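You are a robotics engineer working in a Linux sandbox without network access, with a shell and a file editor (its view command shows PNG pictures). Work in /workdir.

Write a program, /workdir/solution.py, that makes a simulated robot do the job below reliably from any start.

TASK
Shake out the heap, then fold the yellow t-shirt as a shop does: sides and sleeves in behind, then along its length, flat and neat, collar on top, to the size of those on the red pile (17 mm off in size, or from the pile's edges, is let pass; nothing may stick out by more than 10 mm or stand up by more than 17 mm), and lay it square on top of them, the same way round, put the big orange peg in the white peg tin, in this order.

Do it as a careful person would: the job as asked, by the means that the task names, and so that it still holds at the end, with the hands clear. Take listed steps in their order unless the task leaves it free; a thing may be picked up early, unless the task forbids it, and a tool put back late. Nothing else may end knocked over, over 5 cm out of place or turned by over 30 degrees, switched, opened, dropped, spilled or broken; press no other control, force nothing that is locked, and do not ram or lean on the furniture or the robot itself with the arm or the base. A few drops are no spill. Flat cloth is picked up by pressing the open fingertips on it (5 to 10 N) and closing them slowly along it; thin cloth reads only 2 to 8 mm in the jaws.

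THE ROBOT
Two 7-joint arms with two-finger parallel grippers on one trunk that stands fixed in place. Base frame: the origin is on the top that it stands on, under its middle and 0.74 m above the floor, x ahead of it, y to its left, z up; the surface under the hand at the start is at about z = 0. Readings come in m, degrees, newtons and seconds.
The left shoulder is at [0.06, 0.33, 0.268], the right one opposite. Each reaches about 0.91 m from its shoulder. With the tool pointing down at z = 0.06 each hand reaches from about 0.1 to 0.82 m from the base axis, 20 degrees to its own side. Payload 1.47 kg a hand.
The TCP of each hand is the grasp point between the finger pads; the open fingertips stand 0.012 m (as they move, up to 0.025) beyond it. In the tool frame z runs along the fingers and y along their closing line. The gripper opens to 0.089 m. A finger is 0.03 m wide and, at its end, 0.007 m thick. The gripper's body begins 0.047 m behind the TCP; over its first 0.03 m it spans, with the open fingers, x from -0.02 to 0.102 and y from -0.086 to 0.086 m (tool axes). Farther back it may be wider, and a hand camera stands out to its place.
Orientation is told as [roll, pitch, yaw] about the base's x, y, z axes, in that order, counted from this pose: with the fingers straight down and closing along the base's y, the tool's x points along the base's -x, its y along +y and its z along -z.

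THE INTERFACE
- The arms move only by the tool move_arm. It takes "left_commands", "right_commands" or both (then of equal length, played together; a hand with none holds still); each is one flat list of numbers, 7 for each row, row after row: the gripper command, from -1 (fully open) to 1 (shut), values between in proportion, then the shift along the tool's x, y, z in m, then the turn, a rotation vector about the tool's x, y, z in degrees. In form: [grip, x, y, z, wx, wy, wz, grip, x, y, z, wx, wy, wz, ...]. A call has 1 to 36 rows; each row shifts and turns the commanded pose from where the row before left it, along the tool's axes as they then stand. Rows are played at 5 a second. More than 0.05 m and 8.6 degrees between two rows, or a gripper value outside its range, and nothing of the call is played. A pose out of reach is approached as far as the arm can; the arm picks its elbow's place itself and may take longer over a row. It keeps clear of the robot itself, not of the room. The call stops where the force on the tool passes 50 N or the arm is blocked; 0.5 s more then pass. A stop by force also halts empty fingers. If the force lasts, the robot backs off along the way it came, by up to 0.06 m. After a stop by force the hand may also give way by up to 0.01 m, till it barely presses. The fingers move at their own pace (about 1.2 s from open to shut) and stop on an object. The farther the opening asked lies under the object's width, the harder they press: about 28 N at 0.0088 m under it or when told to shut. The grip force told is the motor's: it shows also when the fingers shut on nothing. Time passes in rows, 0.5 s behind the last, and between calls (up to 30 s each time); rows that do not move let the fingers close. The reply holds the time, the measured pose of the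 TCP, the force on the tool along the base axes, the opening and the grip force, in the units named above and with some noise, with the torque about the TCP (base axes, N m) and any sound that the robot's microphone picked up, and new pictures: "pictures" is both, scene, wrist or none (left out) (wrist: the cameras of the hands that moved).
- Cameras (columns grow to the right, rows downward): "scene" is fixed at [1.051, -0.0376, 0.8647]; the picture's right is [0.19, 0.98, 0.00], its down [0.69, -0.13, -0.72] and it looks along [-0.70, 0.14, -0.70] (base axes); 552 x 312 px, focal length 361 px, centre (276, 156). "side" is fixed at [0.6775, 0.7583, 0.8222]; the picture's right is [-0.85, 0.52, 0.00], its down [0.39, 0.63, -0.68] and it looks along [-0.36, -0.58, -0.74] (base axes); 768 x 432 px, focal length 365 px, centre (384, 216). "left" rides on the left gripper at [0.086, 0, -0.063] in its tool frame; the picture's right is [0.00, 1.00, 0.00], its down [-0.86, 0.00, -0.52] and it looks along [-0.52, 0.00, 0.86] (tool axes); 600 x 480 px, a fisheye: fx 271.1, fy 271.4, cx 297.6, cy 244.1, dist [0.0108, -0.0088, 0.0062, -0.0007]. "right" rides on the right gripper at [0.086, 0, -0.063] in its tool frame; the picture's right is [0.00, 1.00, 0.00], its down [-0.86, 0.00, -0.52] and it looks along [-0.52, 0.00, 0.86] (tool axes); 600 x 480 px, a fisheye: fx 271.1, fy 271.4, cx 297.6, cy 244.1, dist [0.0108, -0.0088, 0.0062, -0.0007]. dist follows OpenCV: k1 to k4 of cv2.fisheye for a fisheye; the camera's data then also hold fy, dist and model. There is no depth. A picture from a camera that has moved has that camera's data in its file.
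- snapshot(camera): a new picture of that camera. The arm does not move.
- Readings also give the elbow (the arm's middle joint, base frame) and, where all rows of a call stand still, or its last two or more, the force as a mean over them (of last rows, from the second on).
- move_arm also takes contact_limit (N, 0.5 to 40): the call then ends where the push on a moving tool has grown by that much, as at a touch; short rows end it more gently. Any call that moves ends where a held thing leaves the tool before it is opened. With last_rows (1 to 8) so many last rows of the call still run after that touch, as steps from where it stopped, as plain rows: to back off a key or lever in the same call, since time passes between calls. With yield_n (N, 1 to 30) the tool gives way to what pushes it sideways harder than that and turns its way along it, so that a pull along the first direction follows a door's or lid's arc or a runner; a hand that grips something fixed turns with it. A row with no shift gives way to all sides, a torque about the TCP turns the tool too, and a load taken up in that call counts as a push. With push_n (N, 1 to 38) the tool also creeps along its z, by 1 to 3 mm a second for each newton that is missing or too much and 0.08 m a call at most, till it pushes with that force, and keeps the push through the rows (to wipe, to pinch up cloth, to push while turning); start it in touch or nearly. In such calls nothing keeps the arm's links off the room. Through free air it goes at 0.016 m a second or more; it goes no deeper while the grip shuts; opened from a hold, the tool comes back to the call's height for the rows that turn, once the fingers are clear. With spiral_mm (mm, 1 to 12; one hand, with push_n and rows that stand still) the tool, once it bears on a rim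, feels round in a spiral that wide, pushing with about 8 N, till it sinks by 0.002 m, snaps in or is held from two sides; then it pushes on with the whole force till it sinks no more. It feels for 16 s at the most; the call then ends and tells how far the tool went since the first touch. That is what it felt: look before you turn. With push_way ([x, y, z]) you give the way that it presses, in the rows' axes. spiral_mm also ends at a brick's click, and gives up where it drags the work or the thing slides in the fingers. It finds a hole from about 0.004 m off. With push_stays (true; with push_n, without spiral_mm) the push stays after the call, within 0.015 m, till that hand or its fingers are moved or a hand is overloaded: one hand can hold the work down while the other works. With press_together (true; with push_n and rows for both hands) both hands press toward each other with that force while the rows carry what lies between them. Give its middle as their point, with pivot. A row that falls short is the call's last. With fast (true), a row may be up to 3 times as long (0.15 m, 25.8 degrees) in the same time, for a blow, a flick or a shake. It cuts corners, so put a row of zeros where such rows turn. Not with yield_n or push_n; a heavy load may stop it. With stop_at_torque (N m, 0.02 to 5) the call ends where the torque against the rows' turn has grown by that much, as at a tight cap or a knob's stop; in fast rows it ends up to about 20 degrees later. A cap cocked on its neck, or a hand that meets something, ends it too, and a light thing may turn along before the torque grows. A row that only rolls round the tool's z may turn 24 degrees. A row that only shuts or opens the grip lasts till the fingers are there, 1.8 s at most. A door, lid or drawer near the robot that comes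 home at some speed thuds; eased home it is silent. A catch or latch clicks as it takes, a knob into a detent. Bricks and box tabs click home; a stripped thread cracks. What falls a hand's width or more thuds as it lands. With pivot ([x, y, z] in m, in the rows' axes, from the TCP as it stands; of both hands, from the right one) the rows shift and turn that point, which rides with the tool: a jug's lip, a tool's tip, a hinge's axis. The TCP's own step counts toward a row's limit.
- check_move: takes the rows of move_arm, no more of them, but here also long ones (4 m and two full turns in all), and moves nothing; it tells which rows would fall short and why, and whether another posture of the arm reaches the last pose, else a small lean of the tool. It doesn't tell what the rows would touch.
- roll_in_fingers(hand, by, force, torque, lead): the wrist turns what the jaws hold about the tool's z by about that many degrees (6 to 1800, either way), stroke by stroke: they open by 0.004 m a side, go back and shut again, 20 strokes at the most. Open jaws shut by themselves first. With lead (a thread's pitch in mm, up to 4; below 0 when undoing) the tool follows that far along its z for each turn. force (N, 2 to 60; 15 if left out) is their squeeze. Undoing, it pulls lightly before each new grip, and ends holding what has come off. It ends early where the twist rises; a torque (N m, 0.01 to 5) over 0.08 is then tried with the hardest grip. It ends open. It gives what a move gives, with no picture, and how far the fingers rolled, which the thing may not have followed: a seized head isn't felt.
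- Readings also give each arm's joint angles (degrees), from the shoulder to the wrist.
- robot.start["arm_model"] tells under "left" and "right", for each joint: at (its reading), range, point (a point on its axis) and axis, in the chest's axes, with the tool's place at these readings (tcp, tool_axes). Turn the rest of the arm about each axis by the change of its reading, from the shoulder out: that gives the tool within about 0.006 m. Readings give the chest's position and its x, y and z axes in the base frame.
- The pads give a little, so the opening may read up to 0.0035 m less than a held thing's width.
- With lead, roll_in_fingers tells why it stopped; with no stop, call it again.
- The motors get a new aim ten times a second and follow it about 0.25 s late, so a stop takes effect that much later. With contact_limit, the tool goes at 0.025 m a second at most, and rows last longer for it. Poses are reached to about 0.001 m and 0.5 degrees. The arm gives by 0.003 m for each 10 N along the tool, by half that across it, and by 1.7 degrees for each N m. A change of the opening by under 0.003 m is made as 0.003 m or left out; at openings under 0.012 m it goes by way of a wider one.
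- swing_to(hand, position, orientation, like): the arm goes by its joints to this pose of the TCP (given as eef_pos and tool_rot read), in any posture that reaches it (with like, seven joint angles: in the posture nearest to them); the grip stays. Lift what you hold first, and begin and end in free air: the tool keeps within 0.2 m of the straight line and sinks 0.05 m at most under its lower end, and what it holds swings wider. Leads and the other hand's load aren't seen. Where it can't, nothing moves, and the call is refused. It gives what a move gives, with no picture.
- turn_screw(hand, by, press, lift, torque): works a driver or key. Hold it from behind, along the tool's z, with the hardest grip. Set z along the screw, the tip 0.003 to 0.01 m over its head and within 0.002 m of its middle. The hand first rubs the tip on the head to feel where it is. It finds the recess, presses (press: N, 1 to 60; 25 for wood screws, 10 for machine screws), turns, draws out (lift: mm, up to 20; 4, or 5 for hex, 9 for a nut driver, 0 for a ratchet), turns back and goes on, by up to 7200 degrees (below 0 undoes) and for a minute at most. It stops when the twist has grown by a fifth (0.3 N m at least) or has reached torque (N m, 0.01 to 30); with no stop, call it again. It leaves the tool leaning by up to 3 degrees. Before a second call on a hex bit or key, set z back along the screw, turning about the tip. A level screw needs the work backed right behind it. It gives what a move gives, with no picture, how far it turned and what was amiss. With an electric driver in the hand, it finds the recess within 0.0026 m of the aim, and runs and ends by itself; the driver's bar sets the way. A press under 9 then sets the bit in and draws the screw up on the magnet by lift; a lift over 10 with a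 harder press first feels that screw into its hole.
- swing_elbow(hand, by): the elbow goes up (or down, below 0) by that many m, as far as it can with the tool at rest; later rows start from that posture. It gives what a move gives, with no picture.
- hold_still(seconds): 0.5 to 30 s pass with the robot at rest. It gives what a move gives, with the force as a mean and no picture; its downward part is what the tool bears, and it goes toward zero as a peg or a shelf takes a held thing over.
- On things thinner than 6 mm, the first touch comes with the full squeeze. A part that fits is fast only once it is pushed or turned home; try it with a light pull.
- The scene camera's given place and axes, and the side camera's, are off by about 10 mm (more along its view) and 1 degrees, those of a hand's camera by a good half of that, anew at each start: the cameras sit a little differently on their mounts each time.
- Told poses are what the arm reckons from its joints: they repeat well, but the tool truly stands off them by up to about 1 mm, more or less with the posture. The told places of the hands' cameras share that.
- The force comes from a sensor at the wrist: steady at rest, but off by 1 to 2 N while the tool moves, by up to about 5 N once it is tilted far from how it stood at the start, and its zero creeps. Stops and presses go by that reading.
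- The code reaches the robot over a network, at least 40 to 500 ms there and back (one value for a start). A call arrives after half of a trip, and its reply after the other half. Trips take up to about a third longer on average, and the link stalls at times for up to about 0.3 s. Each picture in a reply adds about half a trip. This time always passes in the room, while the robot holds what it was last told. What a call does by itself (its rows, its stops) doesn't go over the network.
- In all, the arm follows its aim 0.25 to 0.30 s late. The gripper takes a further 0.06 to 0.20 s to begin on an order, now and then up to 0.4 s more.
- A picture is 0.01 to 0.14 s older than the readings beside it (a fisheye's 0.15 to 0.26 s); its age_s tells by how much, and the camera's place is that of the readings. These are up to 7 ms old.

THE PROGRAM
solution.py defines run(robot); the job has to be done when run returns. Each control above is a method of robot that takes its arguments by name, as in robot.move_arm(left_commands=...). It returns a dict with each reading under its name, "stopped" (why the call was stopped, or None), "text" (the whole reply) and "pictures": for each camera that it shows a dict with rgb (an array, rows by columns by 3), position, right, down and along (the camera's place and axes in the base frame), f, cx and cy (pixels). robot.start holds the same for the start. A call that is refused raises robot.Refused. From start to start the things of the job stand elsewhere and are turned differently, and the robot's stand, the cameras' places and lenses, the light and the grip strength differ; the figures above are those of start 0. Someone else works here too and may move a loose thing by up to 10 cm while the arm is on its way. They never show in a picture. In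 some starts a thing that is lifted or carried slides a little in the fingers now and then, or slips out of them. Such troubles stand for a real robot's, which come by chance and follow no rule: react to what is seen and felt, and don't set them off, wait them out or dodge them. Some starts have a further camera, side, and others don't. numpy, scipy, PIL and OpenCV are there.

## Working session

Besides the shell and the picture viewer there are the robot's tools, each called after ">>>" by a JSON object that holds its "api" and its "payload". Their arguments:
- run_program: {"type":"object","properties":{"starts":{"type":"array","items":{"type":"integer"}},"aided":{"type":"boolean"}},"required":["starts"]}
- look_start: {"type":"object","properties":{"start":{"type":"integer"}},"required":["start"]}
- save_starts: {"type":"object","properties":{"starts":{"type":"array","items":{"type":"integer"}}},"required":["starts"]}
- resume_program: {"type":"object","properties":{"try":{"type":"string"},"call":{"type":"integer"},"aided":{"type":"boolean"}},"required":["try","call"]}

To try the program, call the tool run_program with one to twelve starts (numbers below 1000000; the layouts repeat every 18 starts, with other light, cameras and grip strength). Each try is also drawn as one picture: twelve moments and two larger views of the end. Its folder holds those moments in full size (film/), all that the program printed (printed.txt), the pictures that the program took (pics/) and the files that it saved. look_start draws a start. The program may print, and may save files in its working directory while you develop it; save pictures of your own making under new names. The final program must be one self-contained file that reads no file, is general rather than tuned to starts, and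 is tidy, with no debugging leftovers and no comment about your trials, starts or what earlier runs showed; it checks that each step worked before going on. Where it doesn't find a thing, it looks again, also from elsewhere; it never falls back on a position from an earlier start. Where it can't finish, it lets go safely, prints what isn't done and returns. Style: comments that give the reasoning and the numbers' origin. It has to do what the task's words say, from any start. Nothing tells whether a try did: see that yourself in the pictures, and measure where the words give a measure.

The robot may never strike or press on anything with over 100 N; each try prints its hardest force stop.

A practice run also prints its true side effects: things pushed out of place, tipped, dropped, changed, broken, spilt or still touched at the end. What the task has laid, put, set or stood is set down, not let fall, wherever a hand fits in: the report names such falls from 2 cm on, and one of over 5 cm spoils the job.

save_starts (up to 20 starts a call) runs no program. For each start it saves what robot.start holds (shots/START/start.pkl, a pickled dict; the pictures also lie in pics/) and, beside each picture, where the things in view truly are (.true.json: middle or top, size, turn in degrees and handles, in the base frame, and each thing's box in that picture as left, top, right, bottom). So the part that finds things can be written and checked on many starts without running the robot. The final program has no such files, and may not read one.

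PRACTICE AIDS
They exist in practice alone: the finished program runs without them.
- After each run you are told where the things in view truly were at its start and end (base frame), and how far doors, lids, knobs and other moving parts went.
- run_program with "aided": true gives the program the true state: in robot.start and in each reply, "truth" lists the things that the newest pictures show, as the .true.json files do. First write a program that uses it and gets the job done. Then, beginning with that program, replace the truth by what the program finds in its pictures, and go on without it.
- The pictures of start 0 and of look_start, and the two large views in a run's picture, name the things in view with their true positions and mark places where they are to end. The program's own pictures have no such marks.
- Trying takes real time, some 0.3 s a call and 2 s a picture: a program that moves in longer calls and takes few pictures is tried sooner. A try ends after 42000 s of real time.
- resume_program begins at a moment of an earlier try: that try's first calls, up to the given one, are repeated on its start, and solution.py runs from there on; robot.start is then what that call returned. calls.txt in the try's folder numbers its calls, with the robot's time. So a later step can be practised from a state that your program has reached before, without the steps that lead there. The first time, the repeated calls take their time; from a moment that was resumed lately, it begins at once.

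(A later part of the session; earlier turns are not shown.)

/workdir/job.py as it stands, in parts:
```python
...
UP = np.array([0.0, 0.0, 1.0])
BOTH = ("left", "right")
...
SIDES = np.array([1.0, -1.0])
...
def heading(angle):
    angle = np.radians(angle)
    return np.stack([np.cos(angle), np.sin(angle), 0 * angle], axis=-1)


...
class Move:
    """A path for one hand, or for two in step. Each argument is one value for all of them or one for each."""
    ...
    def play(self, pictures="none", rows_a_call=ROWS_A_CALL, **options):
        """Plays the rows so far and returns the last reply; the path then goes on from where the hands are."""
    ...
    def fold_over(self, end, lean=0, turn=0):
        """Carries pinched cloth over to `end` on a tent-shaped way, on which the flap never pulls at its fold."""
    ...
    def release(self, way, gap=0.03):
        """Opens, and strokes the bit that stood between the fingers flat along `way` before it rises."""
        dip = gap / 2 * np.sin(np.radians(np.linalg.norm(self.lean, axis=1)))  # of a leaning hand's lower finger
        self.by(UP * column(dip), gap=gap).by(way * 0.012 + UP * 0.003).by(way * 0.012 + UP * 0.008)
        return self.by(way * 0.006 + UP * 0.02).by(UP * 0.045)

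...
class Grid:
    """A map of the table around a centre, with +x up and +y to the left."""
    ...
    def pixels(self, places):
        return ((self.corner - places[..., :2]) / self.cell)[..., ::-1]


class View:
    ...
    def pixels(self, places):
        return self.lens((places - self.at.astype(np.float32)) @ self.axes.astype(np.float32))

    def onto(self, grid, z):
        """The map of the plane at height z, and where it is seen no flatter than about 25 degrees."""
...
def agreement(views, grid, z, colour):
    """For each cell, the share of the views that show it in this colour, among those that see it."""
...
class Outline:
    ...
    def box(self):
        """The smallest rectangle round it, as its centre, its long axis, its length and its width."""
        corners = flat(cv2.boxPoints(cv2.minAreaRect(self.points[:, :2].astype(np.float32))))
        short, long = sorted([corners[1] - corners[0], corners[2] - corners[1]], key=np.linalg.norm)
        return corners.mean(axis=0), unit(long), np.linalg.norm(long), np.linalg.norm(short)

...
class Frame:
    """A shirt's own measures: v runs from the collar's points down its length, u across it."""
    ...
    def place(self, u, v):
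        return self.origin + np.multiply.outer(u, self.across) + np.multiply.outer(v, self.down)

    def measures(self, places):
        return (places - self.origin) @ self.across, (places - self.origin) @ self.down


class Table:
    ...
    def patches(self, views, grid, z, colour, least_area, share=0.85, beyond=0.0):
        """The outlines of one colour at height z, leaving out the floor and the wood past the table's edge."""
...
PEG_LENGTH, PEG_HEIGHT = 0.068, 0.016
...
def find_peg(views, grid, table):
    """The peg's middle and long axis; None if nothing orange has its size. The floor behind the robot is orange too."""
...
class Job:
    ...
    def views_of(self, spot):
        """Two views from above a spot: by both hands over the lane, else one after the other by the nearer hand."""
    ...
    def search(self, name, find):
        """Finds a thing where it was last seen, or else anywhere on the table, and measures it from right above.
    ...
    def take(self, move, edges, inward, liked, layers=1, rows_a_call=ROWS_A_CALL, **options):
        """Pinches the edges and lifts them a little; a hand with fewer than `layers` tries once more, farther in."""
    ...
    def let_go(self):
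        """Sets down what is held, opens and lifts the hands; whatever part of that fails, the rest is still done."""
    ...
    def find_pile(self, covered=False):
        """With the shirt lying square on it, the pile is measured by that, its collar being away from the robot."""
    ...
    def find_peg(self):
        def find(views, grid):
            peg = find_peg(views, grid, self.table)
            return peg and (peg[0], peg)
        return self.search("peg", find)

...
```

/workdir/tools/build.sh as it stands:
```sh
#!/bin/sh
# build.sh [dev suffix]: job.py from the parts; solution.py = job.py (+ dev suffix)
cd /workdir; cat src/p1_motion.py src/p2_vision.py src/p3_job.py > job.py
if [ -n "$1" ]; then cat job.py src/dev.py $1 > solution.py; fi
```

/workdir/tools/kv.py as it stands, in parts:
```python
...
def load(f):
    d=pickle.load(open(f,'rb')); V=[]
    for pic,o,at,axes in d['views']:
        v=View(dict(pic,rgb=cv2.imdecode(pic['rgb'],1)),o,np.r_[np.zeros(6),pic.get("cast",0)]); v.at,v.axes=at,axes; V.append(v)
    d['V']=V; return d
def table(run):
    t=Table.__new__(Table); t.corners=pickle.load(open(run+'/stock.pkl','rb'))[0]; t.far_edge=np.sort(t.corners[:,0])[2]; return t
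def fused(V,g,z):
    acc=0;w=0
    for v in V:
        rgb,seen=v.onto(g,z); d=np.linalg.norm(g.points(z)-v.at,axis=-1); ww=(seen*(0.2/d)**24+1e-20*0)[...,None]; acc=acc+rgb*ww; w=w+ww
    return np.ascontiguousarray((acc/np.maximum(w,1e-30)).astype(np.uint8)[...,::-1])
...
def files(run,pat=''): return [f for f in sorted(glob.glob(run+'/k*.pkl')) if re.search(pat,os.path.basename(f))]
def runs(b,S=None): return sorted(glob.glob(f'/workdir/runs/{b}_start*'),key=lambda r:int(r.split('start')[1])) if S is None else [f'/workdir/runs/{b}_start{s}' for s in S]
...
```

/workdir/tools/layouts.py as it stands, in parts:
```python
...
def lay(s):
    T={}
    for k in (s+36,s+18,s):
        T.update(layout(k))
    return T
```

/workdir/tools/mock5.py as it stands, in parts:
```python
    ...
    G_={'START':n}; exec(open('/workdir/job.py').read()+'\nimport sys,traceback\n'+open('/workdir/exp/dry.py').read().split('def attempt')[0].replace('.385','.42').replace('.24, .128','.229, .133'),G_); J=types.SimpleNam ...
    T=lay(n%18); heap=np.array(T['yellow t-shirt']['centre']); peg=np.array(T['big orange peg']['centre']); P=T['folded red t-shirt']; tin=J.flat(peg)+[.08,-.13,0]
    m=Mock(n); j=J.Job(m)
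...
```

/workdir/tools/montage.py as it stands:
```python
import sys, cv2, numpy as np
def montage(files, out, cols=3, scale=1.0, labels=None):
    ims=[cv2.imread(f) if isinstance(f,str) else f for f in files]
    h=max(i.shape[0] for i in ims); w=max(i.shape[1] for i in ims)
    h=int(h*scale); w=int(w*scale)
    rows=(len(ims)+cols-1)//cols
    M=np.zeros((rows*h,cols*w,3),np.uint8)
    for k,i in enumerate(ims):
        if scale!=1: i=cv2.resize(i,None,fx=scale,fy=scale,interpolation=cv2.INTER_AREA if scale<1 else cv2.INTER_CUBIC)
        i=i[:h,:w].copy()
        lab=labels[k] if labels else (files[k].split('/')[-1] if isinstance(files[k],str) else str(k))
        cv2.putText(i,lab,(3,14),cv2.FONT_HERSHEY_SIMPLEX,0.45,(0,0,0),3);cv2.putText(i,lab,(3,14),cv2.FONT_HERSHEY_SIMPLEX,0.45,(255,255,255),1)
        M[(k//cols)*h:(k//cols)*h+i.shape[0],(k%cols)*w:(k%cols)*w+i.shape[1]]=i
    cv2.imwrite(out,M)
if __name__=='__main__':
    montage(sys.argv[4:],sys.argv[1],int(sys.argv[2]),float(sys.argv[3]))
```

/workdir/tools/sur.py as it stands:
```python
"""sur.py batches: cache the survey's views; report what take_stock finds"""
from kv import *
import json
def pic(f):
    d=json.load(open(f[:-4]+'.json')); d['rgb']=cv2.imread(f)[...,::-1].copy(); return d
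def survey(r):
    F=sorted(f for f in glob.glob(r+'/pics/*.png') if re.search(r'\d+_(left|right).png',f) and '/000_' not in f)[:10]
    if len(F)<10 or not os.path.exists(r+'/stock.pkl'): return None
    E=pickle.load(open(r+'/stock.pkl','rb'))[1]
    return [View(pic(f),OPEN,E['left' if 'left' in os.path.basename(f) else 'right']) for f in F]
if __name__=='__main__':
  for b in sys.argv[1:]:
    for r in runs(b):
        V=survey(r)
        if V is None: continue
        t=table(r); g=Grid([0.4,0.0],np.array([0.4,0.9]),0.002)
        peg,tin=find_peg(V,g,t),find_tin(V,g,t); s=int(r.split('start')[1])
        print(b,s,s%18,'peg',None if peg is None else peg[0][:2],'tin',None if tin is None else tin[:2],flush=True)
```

View /workdir/view/a.png

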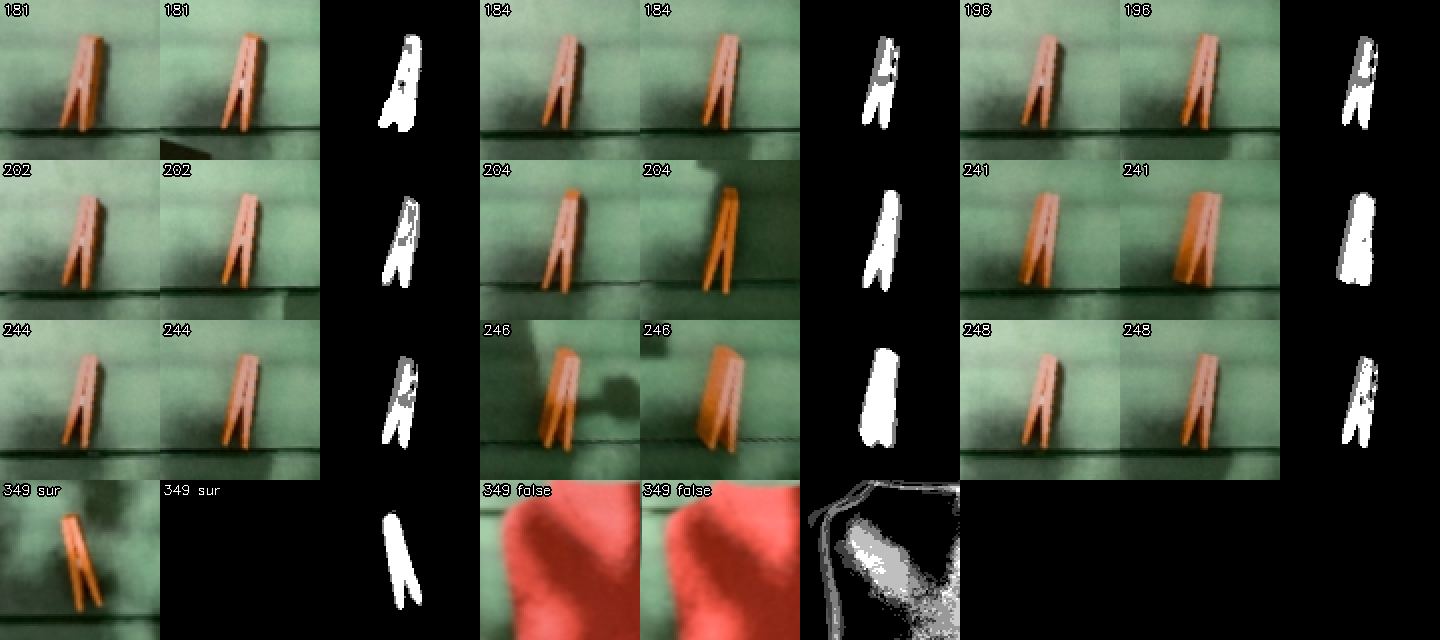

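```bash
cd /workdir/tools; cat layouts.py | head -20; grep -n "def lay" -A8 mock.py; cat > pegt.py <<'E'
from sur import *
from mock import lay
import job
def warm(h,s,v): return ((h<56)|(h>335))&(s>np.interp(v,[0.4,0.7],[0.3,0.18]))&(v>0.18)
def orange2(h,s,v): return (h>8)&(h<36)&(s>np.interp(v,[0.45,0.75],[0.38,0.2]))&(v>0.18)
def A(V,g,t): return find_peg(V,g,t)
def cands(V,g,t,col):
    for o in t.patches(V,g,PEG_HEIGHT*.75,col,0.0003,share=0.6,beyond=-0.008):
        c,a,l,w=o.box()
        if abs(l-PEG_LENGTH)<0.02 and 0.009<w<0.034 and c[0]>0.03: yield c,a,l,w
def B(V,g,t):
    return next(cands(V,g,t,warm),None)
def C(V,g,t):
    for c in cands(V,g,t,orange2):
        G=Grid(c[0],0.05,0.002); m=agreement(V,G,0.012,green).mean()
        if m>0.3: return c+(m,)
def sets(r):
    yield 'sur',survey(r),Grid([0.4,0.0],np.array([0.4,0.9]),0.002),None
    for f in files(r):
        d=load(f); one=len(d['V'])==1
        yield os.path.basename(f)[1:-4],d['V'],Grid(d['centre'],np.array([.25,.25]),.0015),d['centre']
if __name__=='__main__':
  out=[]
  for b in sys.argv[1:]:
    for r in runs(b):
        if not os.path.exists(r+'/stock.pkl'): continue
        t=table(r); s=int(r.split('start')[1]); P=np.array(lay(s%18)['big orange peg']['centre'][:2])
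        for tag,V,g,c in sets(r):
            if c is not None and not re.search('_v|red|laid',tag): continue
            res=[f(V,g,t) for f in (A,B,C)]
            near=c is None or np.linalg.norm(c[:2]-P)<0.13
            e=[None if x is None else round(np.linalg.norm(x[0][:2]-P)*1e3) for x in res]
            out.append((b,s,tag,near,e))
            if any((x is None and near) or (x is not None and x>6) for x in e): print(b,s,tag,'near' if near else '',e,'' if res[2] is None else 'green %.2f'%res[2][-1],flush=True)
E
(timeout 575 python3 pegt.py 029 > /tmp/p29.txt &  timeout 575 python3 pegt.py 027 > /tmp/p27.txt; wait); cat /tmp/p29.txt /tmp/p27.txt
```

```text
import json,glob,numpy as np
def layout(s):
    T={}
    for f in sorted(glob.glob(f'/workdir/shots/{s}/pics/*.true.json')):
        for t in json.load(open(f))['things']:
            k=t['name']+('_top' if 'top' in t else '')
            if k=='folded red t-shirt' and t['centre'][2]<0.02: k+='_low'
            T[k]=t
    return T
def lay(s):
    T={}
    for k in (s+36,s+18,s):
        T.update(layout(k))
    return T
029 343 12_red  [284, None, None] 
029 343 16_laid  [559, None, None] 
029 343 19_v near [6, 7, 7] green 0.83
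029 343 22_v near [24, None, 24] green 0.66
029 343 23_v near [20, 19, 20] green 0.81
029 343 24_v near [19, 19, 20] green 0.81
029 343 25_v near [19, 19, 20] green 0.82
029 343 26_v near [18, 18, 19] green 0.81
029 343 27_v near [None, None, None] 
029 343 28_v near [None, None, None] 
029 346 26_v near [114, 114, 114] green 0.56
029 346 27_v near [134, None, None] 
029 348 21_v near [3, 169, 2] green 0.87
029 348 22_v near [None, 150, None] 
029 348 23_v near [131, None, None] 
029 349 sur near [835, 1, 0] green 0.78
029 349 58_v near [46, 45, 46] green 0.77
029 349 61_v near [46, 45, 46] green 0.81
029 349 62_v near [46, 45, 45] green 0.82
029 349 63_v near [85, 86, 85] green 0.52
029 349 64_v near [84, 83, 84] green 0.55
029 349 65_v near [88, 90, 88] green 0.53
029 349 66_v near [87, 86, 89] green 0.49
029 349 67_v near [85, 83, 84] green 0.54
029 349 68_v near [84, 88, 84] green 0.56
029 349 69_v near [90, 229, 91] green 0.49
029 349 70_v near [84, 83, 84] green 0.55
029 349 71_v near [86, 86, 85] green 0.54
029 349 72_v near [91, None, 91] green 0.52
029 349 73_v near [88, 90, 89] green 0.50
029 351 19_v near [None, 3, 2] green 0.83
029 351 25_v near [None, 1, 1] green 0.83
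029 351 27_v near [None, 1, 0] green 0.83
029 351 28_v near [None, 2, 3] green 0.83
029 351 30_v near [None, 2, 4] green 0.83
029 351 33_v  [None, None, 740] green 0.46
029 351 36_v  [857, None, 857] green 0.41
029 351 37_v  [708, 707, 708] green 0.41
029 351 39_v near [None, 158, None] 
029 351 45_v near [None, 3, 2] green 0.83
029 351 49_v near [None, None, None] 
029 351 50_v near [None, None, None] 
029 352 36_v near [None, None, 161] green 0.32
029 352 37_v  [148, None, None] 
029 353 12_red  [None, 509, None] 
029 353 20_v near [3, 142, 3] green 0.83
029 353 23_v near [None, None, None] 
029 353 24_v near [None, None, None] 
029 354 23_v near [None, None, None] 
029 354 24_v near [None, None, None] 
029 355 25_v near [60, 61, 60] green 0.77
029 355 26_v near [60, 60, 60] green 0.79
029 355 27_v near [59, 61, 59] green 0.81
029 355 28_v near [None, None, None] 
029 355 29_v near [132, None, None] 
029 357 21_v near [None, None, None] 
029 357 22_v near [None, None, None] 
029 358 12_red  [428, None, None] 
029 359 23_v near [None, 166, None] 
029 359 24_v  [179, None, None] 
027 300 21_v near [7, 3, 5] green 0.84
027 300 25_v near [None, None, None] 
027 300 26_v near [None, None, None] 
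027 300 27_v near [None, None, None] 
027 301 24_v near [None, None, None] 
027 301 25_v near [139, None, None] 
027 302 19_laid  [865, None, None] 
027 302 20_v  [7, 8, 8] green 0.67
027 302 23_v near [None, None, None] 
027 302 24_v  [167, None, None] 
027 302 25_v  [168, None, None] 
027 305 17_laid  [None, 795, None] 
027 305 18_v  [76, 185, 74] green 0.82
027 305 19_v near [76, 74, 76] green 0.84
027 305 20_v near [76, 73, 76] green 0.86
027 305 21_v near [None, None, None] 
027 306 20_v  [None, 205, None] 
027 306 23_v  [131, None, 201] green 0.32
027 308 20_v  [9, 10, 9] green 0.67
027 308 21_v near [None, 1, 2] green 0.86
027 308 24_v  [36, 36, 35] green 0.55
027 308 25_v near [None, 35, 34] green 0.83
027 308 27_v near [35, 35, 34] green 0.83
027 308 28_v near [35, 35, 35] green 0.84
027 308 29_v near [None, None, None] 
027 308 30_v  [163, 162, None] 
027 309 18_v  [7, 9, 7] green 0.69
027 309 19_v near [7, 2, 5] green 0.85
027 309 21_v near [None, None, None] 
027 311 22_v near [None, None, 111] green 0.40
027 311 23_v near [None, None, None] 
027 311 24_v near [None, None, None] 
027 312 25_v near [9, 10, 10] green 0.77
027 312 26_v near [9, 9, 9] green 0.83
027 312 27_v near [9, 9, 9] green 0.84
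027 312 28_v near [None, None, 177] green 0.45
027 312 29_v near [None, None, None] 
027 314 01_red  [675, None, 675] green 0.43
027 314 11_red  [677, None, 677] green 0.44
027 316 23_v near [None, None, None] 
027 317 21_v near [80, 79, 80] green 0.53
027 317 22_v near [None, None, None] 
027 317 23_v near [None, None, None] 
```

```bash
cd /workdir/tools; cat > pegt2.py <<'E'
from pegt import *
def warm(h,s,v): return ((h<64)|(h>335))&(s>0.1)
def strong(h,s,v): return (h>11)&(h<36)&(s>0.5)
out=[]
for b in sys.argv[2:]:
    for r in runs(b):
        if not os.path.exists(r+'/stock.pkl'): continue
        t=table(r); s=int(r.split('start')[1]); P=np.array(lay(s%18)['big orange peg']['centre'][:2])
        for tag,V,g,c in sets(r):
            if V is None or c is not None and not re.search('_v|red|laid|peg|tin|find_pile',tag): continue
            n=0
            for o in t.patches(V,g,PEG_HEIGHT*.75,orange2,0.0003,share=0.6,beyond=-0.008):
                cc,a,l,w=o.box()
                if not(abs(l-PEG_LENGTH)<0.02 and 0.009<w<0.034 and cc[0]>0.03): continue
                G=Grid(cc,0.06,0.0015); W=agreement(V,G,0.012,warm); S=agreement(V,G,0.012,strong)
                ring=ndimage.map_coordinates(W,G.pixels(o.points+0.01*o.normals).T[::-1],order=0).mean()
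                im=fused(V,G,0.012)
                out.append(dict(b=b,s=s,tag=tag,e=np.linalg.norm(cc[:2]-P),ring=ring,strong=S.sum()*G.cell**2,l=l,w=w,im=im)); n+=1
pickle.dump(out,open(sys.argv[1],'wb'))
E
(timeout 575 python3 pegt2.py /tmp/a.pkl 029 025 &  timeout 575 python3 pegt2.py /tmp/b.pkl 027 026 028; wait); python3 - <<'E'
from kv import *
O=pickle.load(open('/tmp/a.pkl','rb'))+pickle.load(open('/tmp/b.pkl','rb'))
O.sort(key=lambda d:-d['ring']); print(len(O), np.percentile([d['ring'] for d in O if d['e']<.01],[50,90,99,100]))
O=O[:72]
montage([cv2.resize(d['im'],(120,120)) for d in O],'/workdir/view/a.png',12,1.0,['%d %.2f %d'%(d['s'],d['ring'],d['strong']*1e6) for d in O])
E
```

```text
214 [0.003 0.133 0.25  0.318]
```

View /workdir/view/a.png

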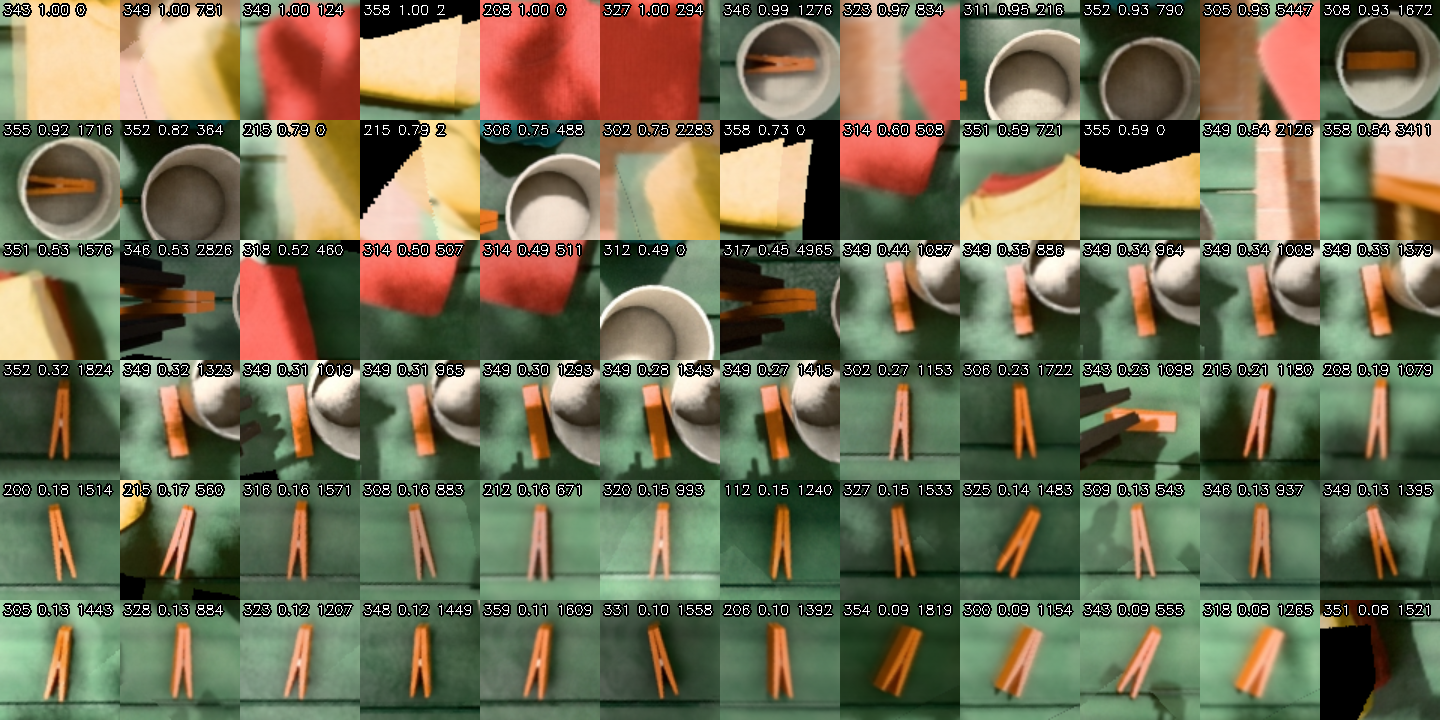

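```bash
cd /workdir/tools; python3 - <<'E'
s=open('pegt2.py').read()
s=s.replace("im=fused(V,G,0.012)","im=fused(V,G,0.012); px=lambda M,p:ndimage.map_coordinates(M,G.pixels(p).T[::-1],order=0).mean(); seen=(sum(v.onto(G,0.012)[1] for v in V)>0)*1.0; extra={'dy%d'%k:px(np.maximum(agreement(V,G,0.012,lambda h,s,v:((h<64)|(h>335))&(s>k/100)),1-seen),o.points+0.012*o.normals) for k in (20,25,30)}; extra.update({'in%d'%k:px(agreement(V,G,0.012,lambda h,s,v:(h>11)&(h<36)&(s>k/100)),o.points-0.002*o.normals) for k in (40,50)})")
s=s.replace("l=l,w=w,im=im)","l=l,w=w,im=im,**extra)")
open('pegt2.py','w').write(s)
E
(timeout 575 python3 pegt2.py /tmp/a.pkl 029 025 &  timeout 575 python3 pegt2.py /tmp/b.pkl 027 026 028; wait); python3 - <<'E'
from kv import *
O=pickle.load(open('/tmp/a.pkl','rb'))+pickle.load(open('/tmp/b.pkl','rb'))
O.sort(key=lambda d:-d['ring'])
K=['ring','dy20','dy25','dy30','in40','in50']
print(K)
for i,d in enumerate(O[:46]+[O[71]]): print(i,d['s'],d['tag'],' '.join('%.2f'%d[k] for k in K))
T=O[46:71]+O[72:]
for k in K: print(k,np.percentile([d[k] for d in T],[0,2,10,50,90,98,100]))
print([(d['s'],d['tag'],round(d['in40'],2),round(d['e'],3)) for d in T if d['in40']<.4 or d['dy25']>.2])
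E
```

```text
['ring', 'dy20', 'dy25', 'dy30', 'in40', 'in50']
0 343 17_laid 1.00 1.00 1.00 0.84 0.00 0.00
1 349 sur 1.00 1.00 0.71 0.49 0.00 0.00
2 349 sur 1.00 1.00 1.00 1.00 0.00 0.00
3 358 12_red 1.00 1.00 1.00 0.56 0.00 0.00
4 208 01_find_pile 1.00 1.00 1.00 1.00 0.00 0.00
5 327 01_find_pile 1.00 1.00 1.00 1.00 0.00 0.00
6 346 27_v 0.99 0.52 0.45 0.45 0.98 0.93
7 323 sur 0.97 0.90 0.86 0.57 0.00 0.00
8 311 22_v 0.95 0.76 0.71 0.40 0.72 0.10
9 352 33_v 0.93 0.72 0.69 0.58 0.94 0.50
10 305 sur 0.93 0.93 0.93 0.93 0.73 0.10
11 308 30_v 0.93 0.55 0.49 0.39 1.00 1.00
12 355 29_v 0.92 0.75 0.48 0.29 0.98 0.87
13 352 36_v 0.82 0.68 0.66 0.13 0.71 0.22
14 215 32_find_pile 0.79 0.77 0.59 0.41 0.03 0.00
15 215 sur 0.79 0.81 0.73 0.55 0.20 0.00
16 306 23_v 0.75 0.43 0.30 0.05 0.88 0.20
17 302 sur 0.75 0.73 0.72 0.68 0.18 0.00
18 358 12_red 0.73 0.99 0.94 0.63 0.08 0.00
19 314 sur 0.60 0.57 0.57 0.57 0.20 0.20
20 351 36_v 0.59 0.57 0.57 0.56 0.88 0.82
21 355 13_red 0.59 1.00 1.00 1.00 0.61 0.00
22 349 62_v 0.54 0.51 0.41 0.16 0.00 0.00
23 358 sur 0.54 0.49 0.46 0.34 0.61 0.58
24 351 33_v 0.53 0.51 0.51 0.49 1.00 1.00
25 346 26_v 0.53 0.51 0.46 0.42 1.00 1.00
26 318 13_find_pile 0.52 0.48 0.48 0.48 0.19 0.19
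27 314 01_red 0.50 0.49 0.49 0.49 0.27 0.27
28 314 11_red 0.49 0.49 0.49 0.49 0.26 0.26
29 312 28_v 0.49 0.47 0.33 0.04 0.00 0.00
30 317 21_v 0.45 0.43 0.43 0.43 1.00 1.00
31 349 68_v 0.44 0.28 0.24 0.22 0.81 0.54
32 349 71_v 0.35 0.14 0.14 0.14 0.56 0.46
33 349 70_v 0.34 0.06 0.05 0.03 0.73 0.59
34 349 67_v 0.34 0.05 0.03 0.03 0.75 0.58
35 349 65_v 0.33 0.24 0.24 0.19 0.72 0.55
36 352 sur 0.32 0.16 0.16 0.15 0.98 0.98
37 349 72_v 0.32 0.17 0.16 0.15 0.81 0.45
38 349 63_v 0.31 0.01 0.01 0.00 0.79 0.70
39 349 64_v 0.31 0.08 0.08 0.06 0.73 0.53
40 349 66_v 0.30 0.03 0.02 0.02 0.91 0.71
41 349 73_v 0.28 0.03 0.03 0.02 0.92 0.69
42 349 69_v 0.27 0.08 0.03 0.02 0.95 0.67
43 302 sur 0.27 0.18 0.18 0.16 0.90 0.70
44 306 sur 0.23 0.23 0.23 0.23 0.97 0.97
45 343 22_v 0.23 0.25 0.25 0.25 0.83 0.69
46 351 37_v 0.08 0.49 0.49 0.49 1.00 1.00
ring [0.    0.    0.    0.    0.119 0.167 0.21 ]
dy20 [0.    0.    0.    0.    0.134 0.189 0.348]
dy25 [0.    0.    0.    0.    0.134 0.189 0.348]
dy30 [0.    0.    0.    0.    0.134 0.189 0.348]
in40 [0.07  0.17  0.469 0.932 0.995 1.    1.   ]
in50 [0.    0.013 0.146 0.686 0.986 1.    1.   ]
[(309, '19_v', np.float64(0.19), np.float64(0.005)), (343, '20_v', np.float64(0.31), np.float64(0.003)), (343, '24_v', np.float64(0.39), np.float64(0.02)), (343, '25_v', np.float64(0.35), np.float64(0.02)), (358, '18_v', np.float64(0.99), np.float64(0.003)), (300, '22_v', np.float64(0.08), np.float64(0.004)), (308, '21_v', np.float64(0.07), np.float64(0.002)), (308, '24_v', np.float64(0.8), np.float64(0.035)), (308, '25_v', np.float64(0.11), np.float64(0.034)), (308, '27_v', np.float64(0.16), np.float64(0.034)), (308, '28_v', np.float64(0.26), np.float64(0.035)), (207, '22_find_peg', np.float64(0.33), np.float64(0.002)), (212, '14_find_peg', np.float64(0.32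), np.float64(0.003)), (212, '15_find_peg', np.float64(0.38), np.float64(0.004))]
```

```bash
cd /workdir; cat exp/reach.py | head -30; cat > exp/e030.py <<'E'
def say(*a): print(*a, file=sys.stderr); print('SAY', *a)
def main(robot):
    j = Job(robot); j.survey(); j.find_pile()
    Move.check_hold = lambda m: m
    j.lane = {352: 0.10, 370: 0.12, 388: 0.14}.get(START, j.lane)
    for x in (0.135, 0.12, 0.11, 0.10, 0.09):
        j.views_of(np.array([0.33, j.lane, 0]))
        print('=== x', x)
        strip = Frame([x, j.lane, 0], heading(0))
        edges = strip.place(0.075 * SIDES, np.array([0.012, 0.012]))
        try:
            move = j.take(j.arms.move(*BOTH), edges, strip.down, 90 * SIDES, layers=0, inside=0.033, heights=(0.003, 0.0055))
            u, v = strip.measures(move.tip)
            move.fold_over(strip.place(u, 2 * 0.229 + 0.025 - v) + UP * 0.016, 15)
            move.release(strip.down, 0.035).play()
            say(j.lane, x, 'ok')
        except Setback as e:
            say(j.lane, x, str(e)[:100]); j.let_go()
            with contextlib.suppress(Setback): j.survey(); j.lane = {352: 0.10, 370: 0.12, 388: 0.14}.get(START, j.lane)
E
sh tools/build.sh exp/e030.py
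```

```text
import sys
sys.path.insert(0,'/workdir')
from base import *
import contextlib,io
def run(robot):
    with contextlib.redirect_stdout(io.StringIO()):
        b=Bot(robot)
        b.swing('right',[0.35,-0.45,0.35],tool(-90))
        b.swing('left',[0.42,0.33,0.25],tool(0))
    print(robot.start['arm_model']['left']['range'])
    f=open('log.txt','w')
    def chk(h,pts,tag):
        t=b.track(h)
        for p,R in pts: t.to(p,R,step=9,turn=999)
        try: L=robot.check_move(**{h+'_commands':t.rows(0,len(t))})
        except robot.Refused as e: L={'text':str(e)}
        print(tag,{k:v for k,v in L.items() if k!='text'},L['text'],file=f)
    B=np.array([0.06,0.33,0])
    for az in (0,60):
      for cam in (0,90):
        for lean in (0,15,30):
            pts=[(B+hdir(az)*0.36+[0,0,0.2],tool(cam))]+[(B+hdir(az)*r+[0,0,0.08],tool(cam,lean,180)) for r in (0.28,0.25,0.23,0.21,0.19,0.17,0.15,0.13)]
            chk('left',pts,f'in az{az} cam{cam} lean{lean}')
    for lean in (0,15,30):
        pts=[(B+hdir(-40)*0.4+[0,0,0.2],tool(45))]+[(B+hdir(-40)*r+[0,0,0.03],tool(45,lean,-40)) for r in (0.70,0.73,0.76,0.79,0.82,0.85,0.88,0.91)]
        chk('left',pts,f'out lean{lean}')
```

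>>> {"api": "run_program", "payload": {"starts": [352,370], "aided": true}}

```text
start 352: the program ran to its end; ended at 193 s after 62 calls; force stops 1, the hardest at 50 N; side effects: none; picture: runs/030_start352/film.png
truly, at the start (base frame, m): yellow t-shirt middle [0.442, 0.66, 0.032], its own corners (two of the hem, then the upper outer ends) [[0.364, 0.646, 0.001], [0.435, 0.663, 0.001], [0.503, 0.569, 0.001], [0.378, 0.73, 0.001]], the middle of its top edge [0.528, 0.648, 0.005], 20% lying open; big orange peg middle [0.155, -0.18, 0.008], turned -3.0 degrees; white peg tin top [0.266, -0.276, 0.004], turned 161.0 degrees; orange hand towel middle [0.69, 0.252, 0.573], its own corners [[0.686, 0.401, 0.428], [0.672, 0.108, 0.423], [0.693, 0.104, 0.432], [0.698, 0.401, 0.427]], 5% lying open; teal swim shorts middle [0.445, -0.27, 0.031], its own corners (two of the hem, then the upper outer ends) [[0.402, -0.239, 0.001], [0.431, -0.351, 0.001], [0.478, -0.313, 0.004], [0.499, -0.278, 0.001]], the middle of its top edge [0.555, -0.294, 0.02], 24% lying open
truly, at the end (base frame, m): yellow t-shirt middle [0.442, 0.66, 0.032], its own corners (two of the hem, then the upper outer ends) [[0.364, 0.646, 0.001], [0.435, 0.663, 0.001], [0.503, 0.569, 0.001], [0.378, 0.73, 0.001]], the middle of its top edge [0.528, 0.648, 0.005], 20% lying open; big orange peg middle [0.155, -0.18, 0.008], turned -3.0 degrees; white peg tin top [0.266, -0.276, 0.004], turned 161.0 degrees; teal swim shorts middle [0.445, -0.27, 0.031], its own corners (two of the hem, then the upper outer ends) [[0.402, -0.239, 0.001], [0.431, -0.351, 0.001], [0.478, -0.313, 0.004], [0.499, -0.278, 0.001]], the middle of its top edge [0.555, -0.294, 0.02],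 24% lying open; folded blue swim shorts middle [0.424, 0.314, -0.177], turned -89.0 degrees; folded blue swim shorts middle [0.408, 0.314, -0.193], turned -91.0 degrees; white peg tin middle [0.266, -0.276, 0.03], turned -109.0 degrees
0.1 0.135 ok
0.1 0.12 ok
0.1 0.11 a hand fell short of its place
0.1 0.1 stopped in row 5 (right hand): the force on the tool passed its limit at 50 N (the readings are from
0.1 0.09 ok
real 671 calls 62

start 370: the program ran to its end; ended at 171 s after 65 calls; force stops 0; side effects: none; picture: runs/030_start370/film.png
truly, at the start (base frame, m): yellow t-shirt middle [0.442, 0.66, 0.032], its own corners (two of the hem, then the upper outer ends) [[0.364, 0.646, 0.001], [0.435, 0.663, 0.001], [0.503, 0.569, 0.001], [0.378, 0.73, 0.001]], the middle of its top edge [0.528, 0.648, 0.005], 20% lying open; big orange peg middle [0.155, -0.18, 0.008], turned -3.0 degrees; white peg tin top [0.266, -0.276, 0.004], turned 161.0 degrees; teal swim shorts middle [0.445, -0.27, 0.031], its own corners (two of the hem, then the upper outer ends) [[0.402, -0.239, 0.001], [0.431, -0.351, 0.001], [0.478, -0.313, 0.004], [0.499, -0.278, 0.001]], the middle of its top edge [0.555, -0.294, 0.02], 24% lying open; folded red t-shirt middle [0.168, 0.646, 0.031], turned -90.0 degrees; folded red t-shirt middle [0.162, 0.651, 0.01], turned -93.0 degrees; white peg tin middle [0.266, -0.276, 0.03], turned -109.0 degrees; orange hand towel middle [0.69, 0.252, 0.573], its own corners [[0.686, 0.401, 0.428], [0.672, 0.108, 0.423], [0.693, 0.104, 0.432], [0.698, 0.401, 0.427]], 5% lying open
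truly, at the end (base frame, m): yellow t-shirt middle [0.442, 0.66, 0.032], its own corners (two of the hem, then the upper outer ends) [[0.364, 0.646, 0.001], [0.435, 0.663, 0.001], [0.503, 0.569, 0.001], [0.378, 0.73, 0.001]], the middle of its top edge [0.528, 0.648, 0.005], 20% lying open; big orange peg middle [0.155, -0.18, 0.008], turned -3.0 degrees; white peg tin top [0.266, -0.276, 0.004], turned 161.0 degrees; teal swim shorts middle [0.445, -0.27, 0.031], its own corners (two of the hem, then the upper outer ends) [[0.402, -0.239, 0.001], [0.431, -0.351, 0.001], [0.478, -0.313, 0.004], [0.499, -0.278, 0.001]], the middle of its top edge [0.555, -0.294, 0.02], 24% lying open; white peg tin middle [0.266, -0.276, 0.03], turned -109.0 degrees; folded blue swim shorts middle [0.424, 0.314, -0.177], turned -89.0 degrees
0.12 0.135 ok
0.12 0.12 ok
0.12 0.11 ok
0.12 0.1 a hand fell short of its place
0.12 0.09 a hand fell short of its place
real 640 calls 65
```

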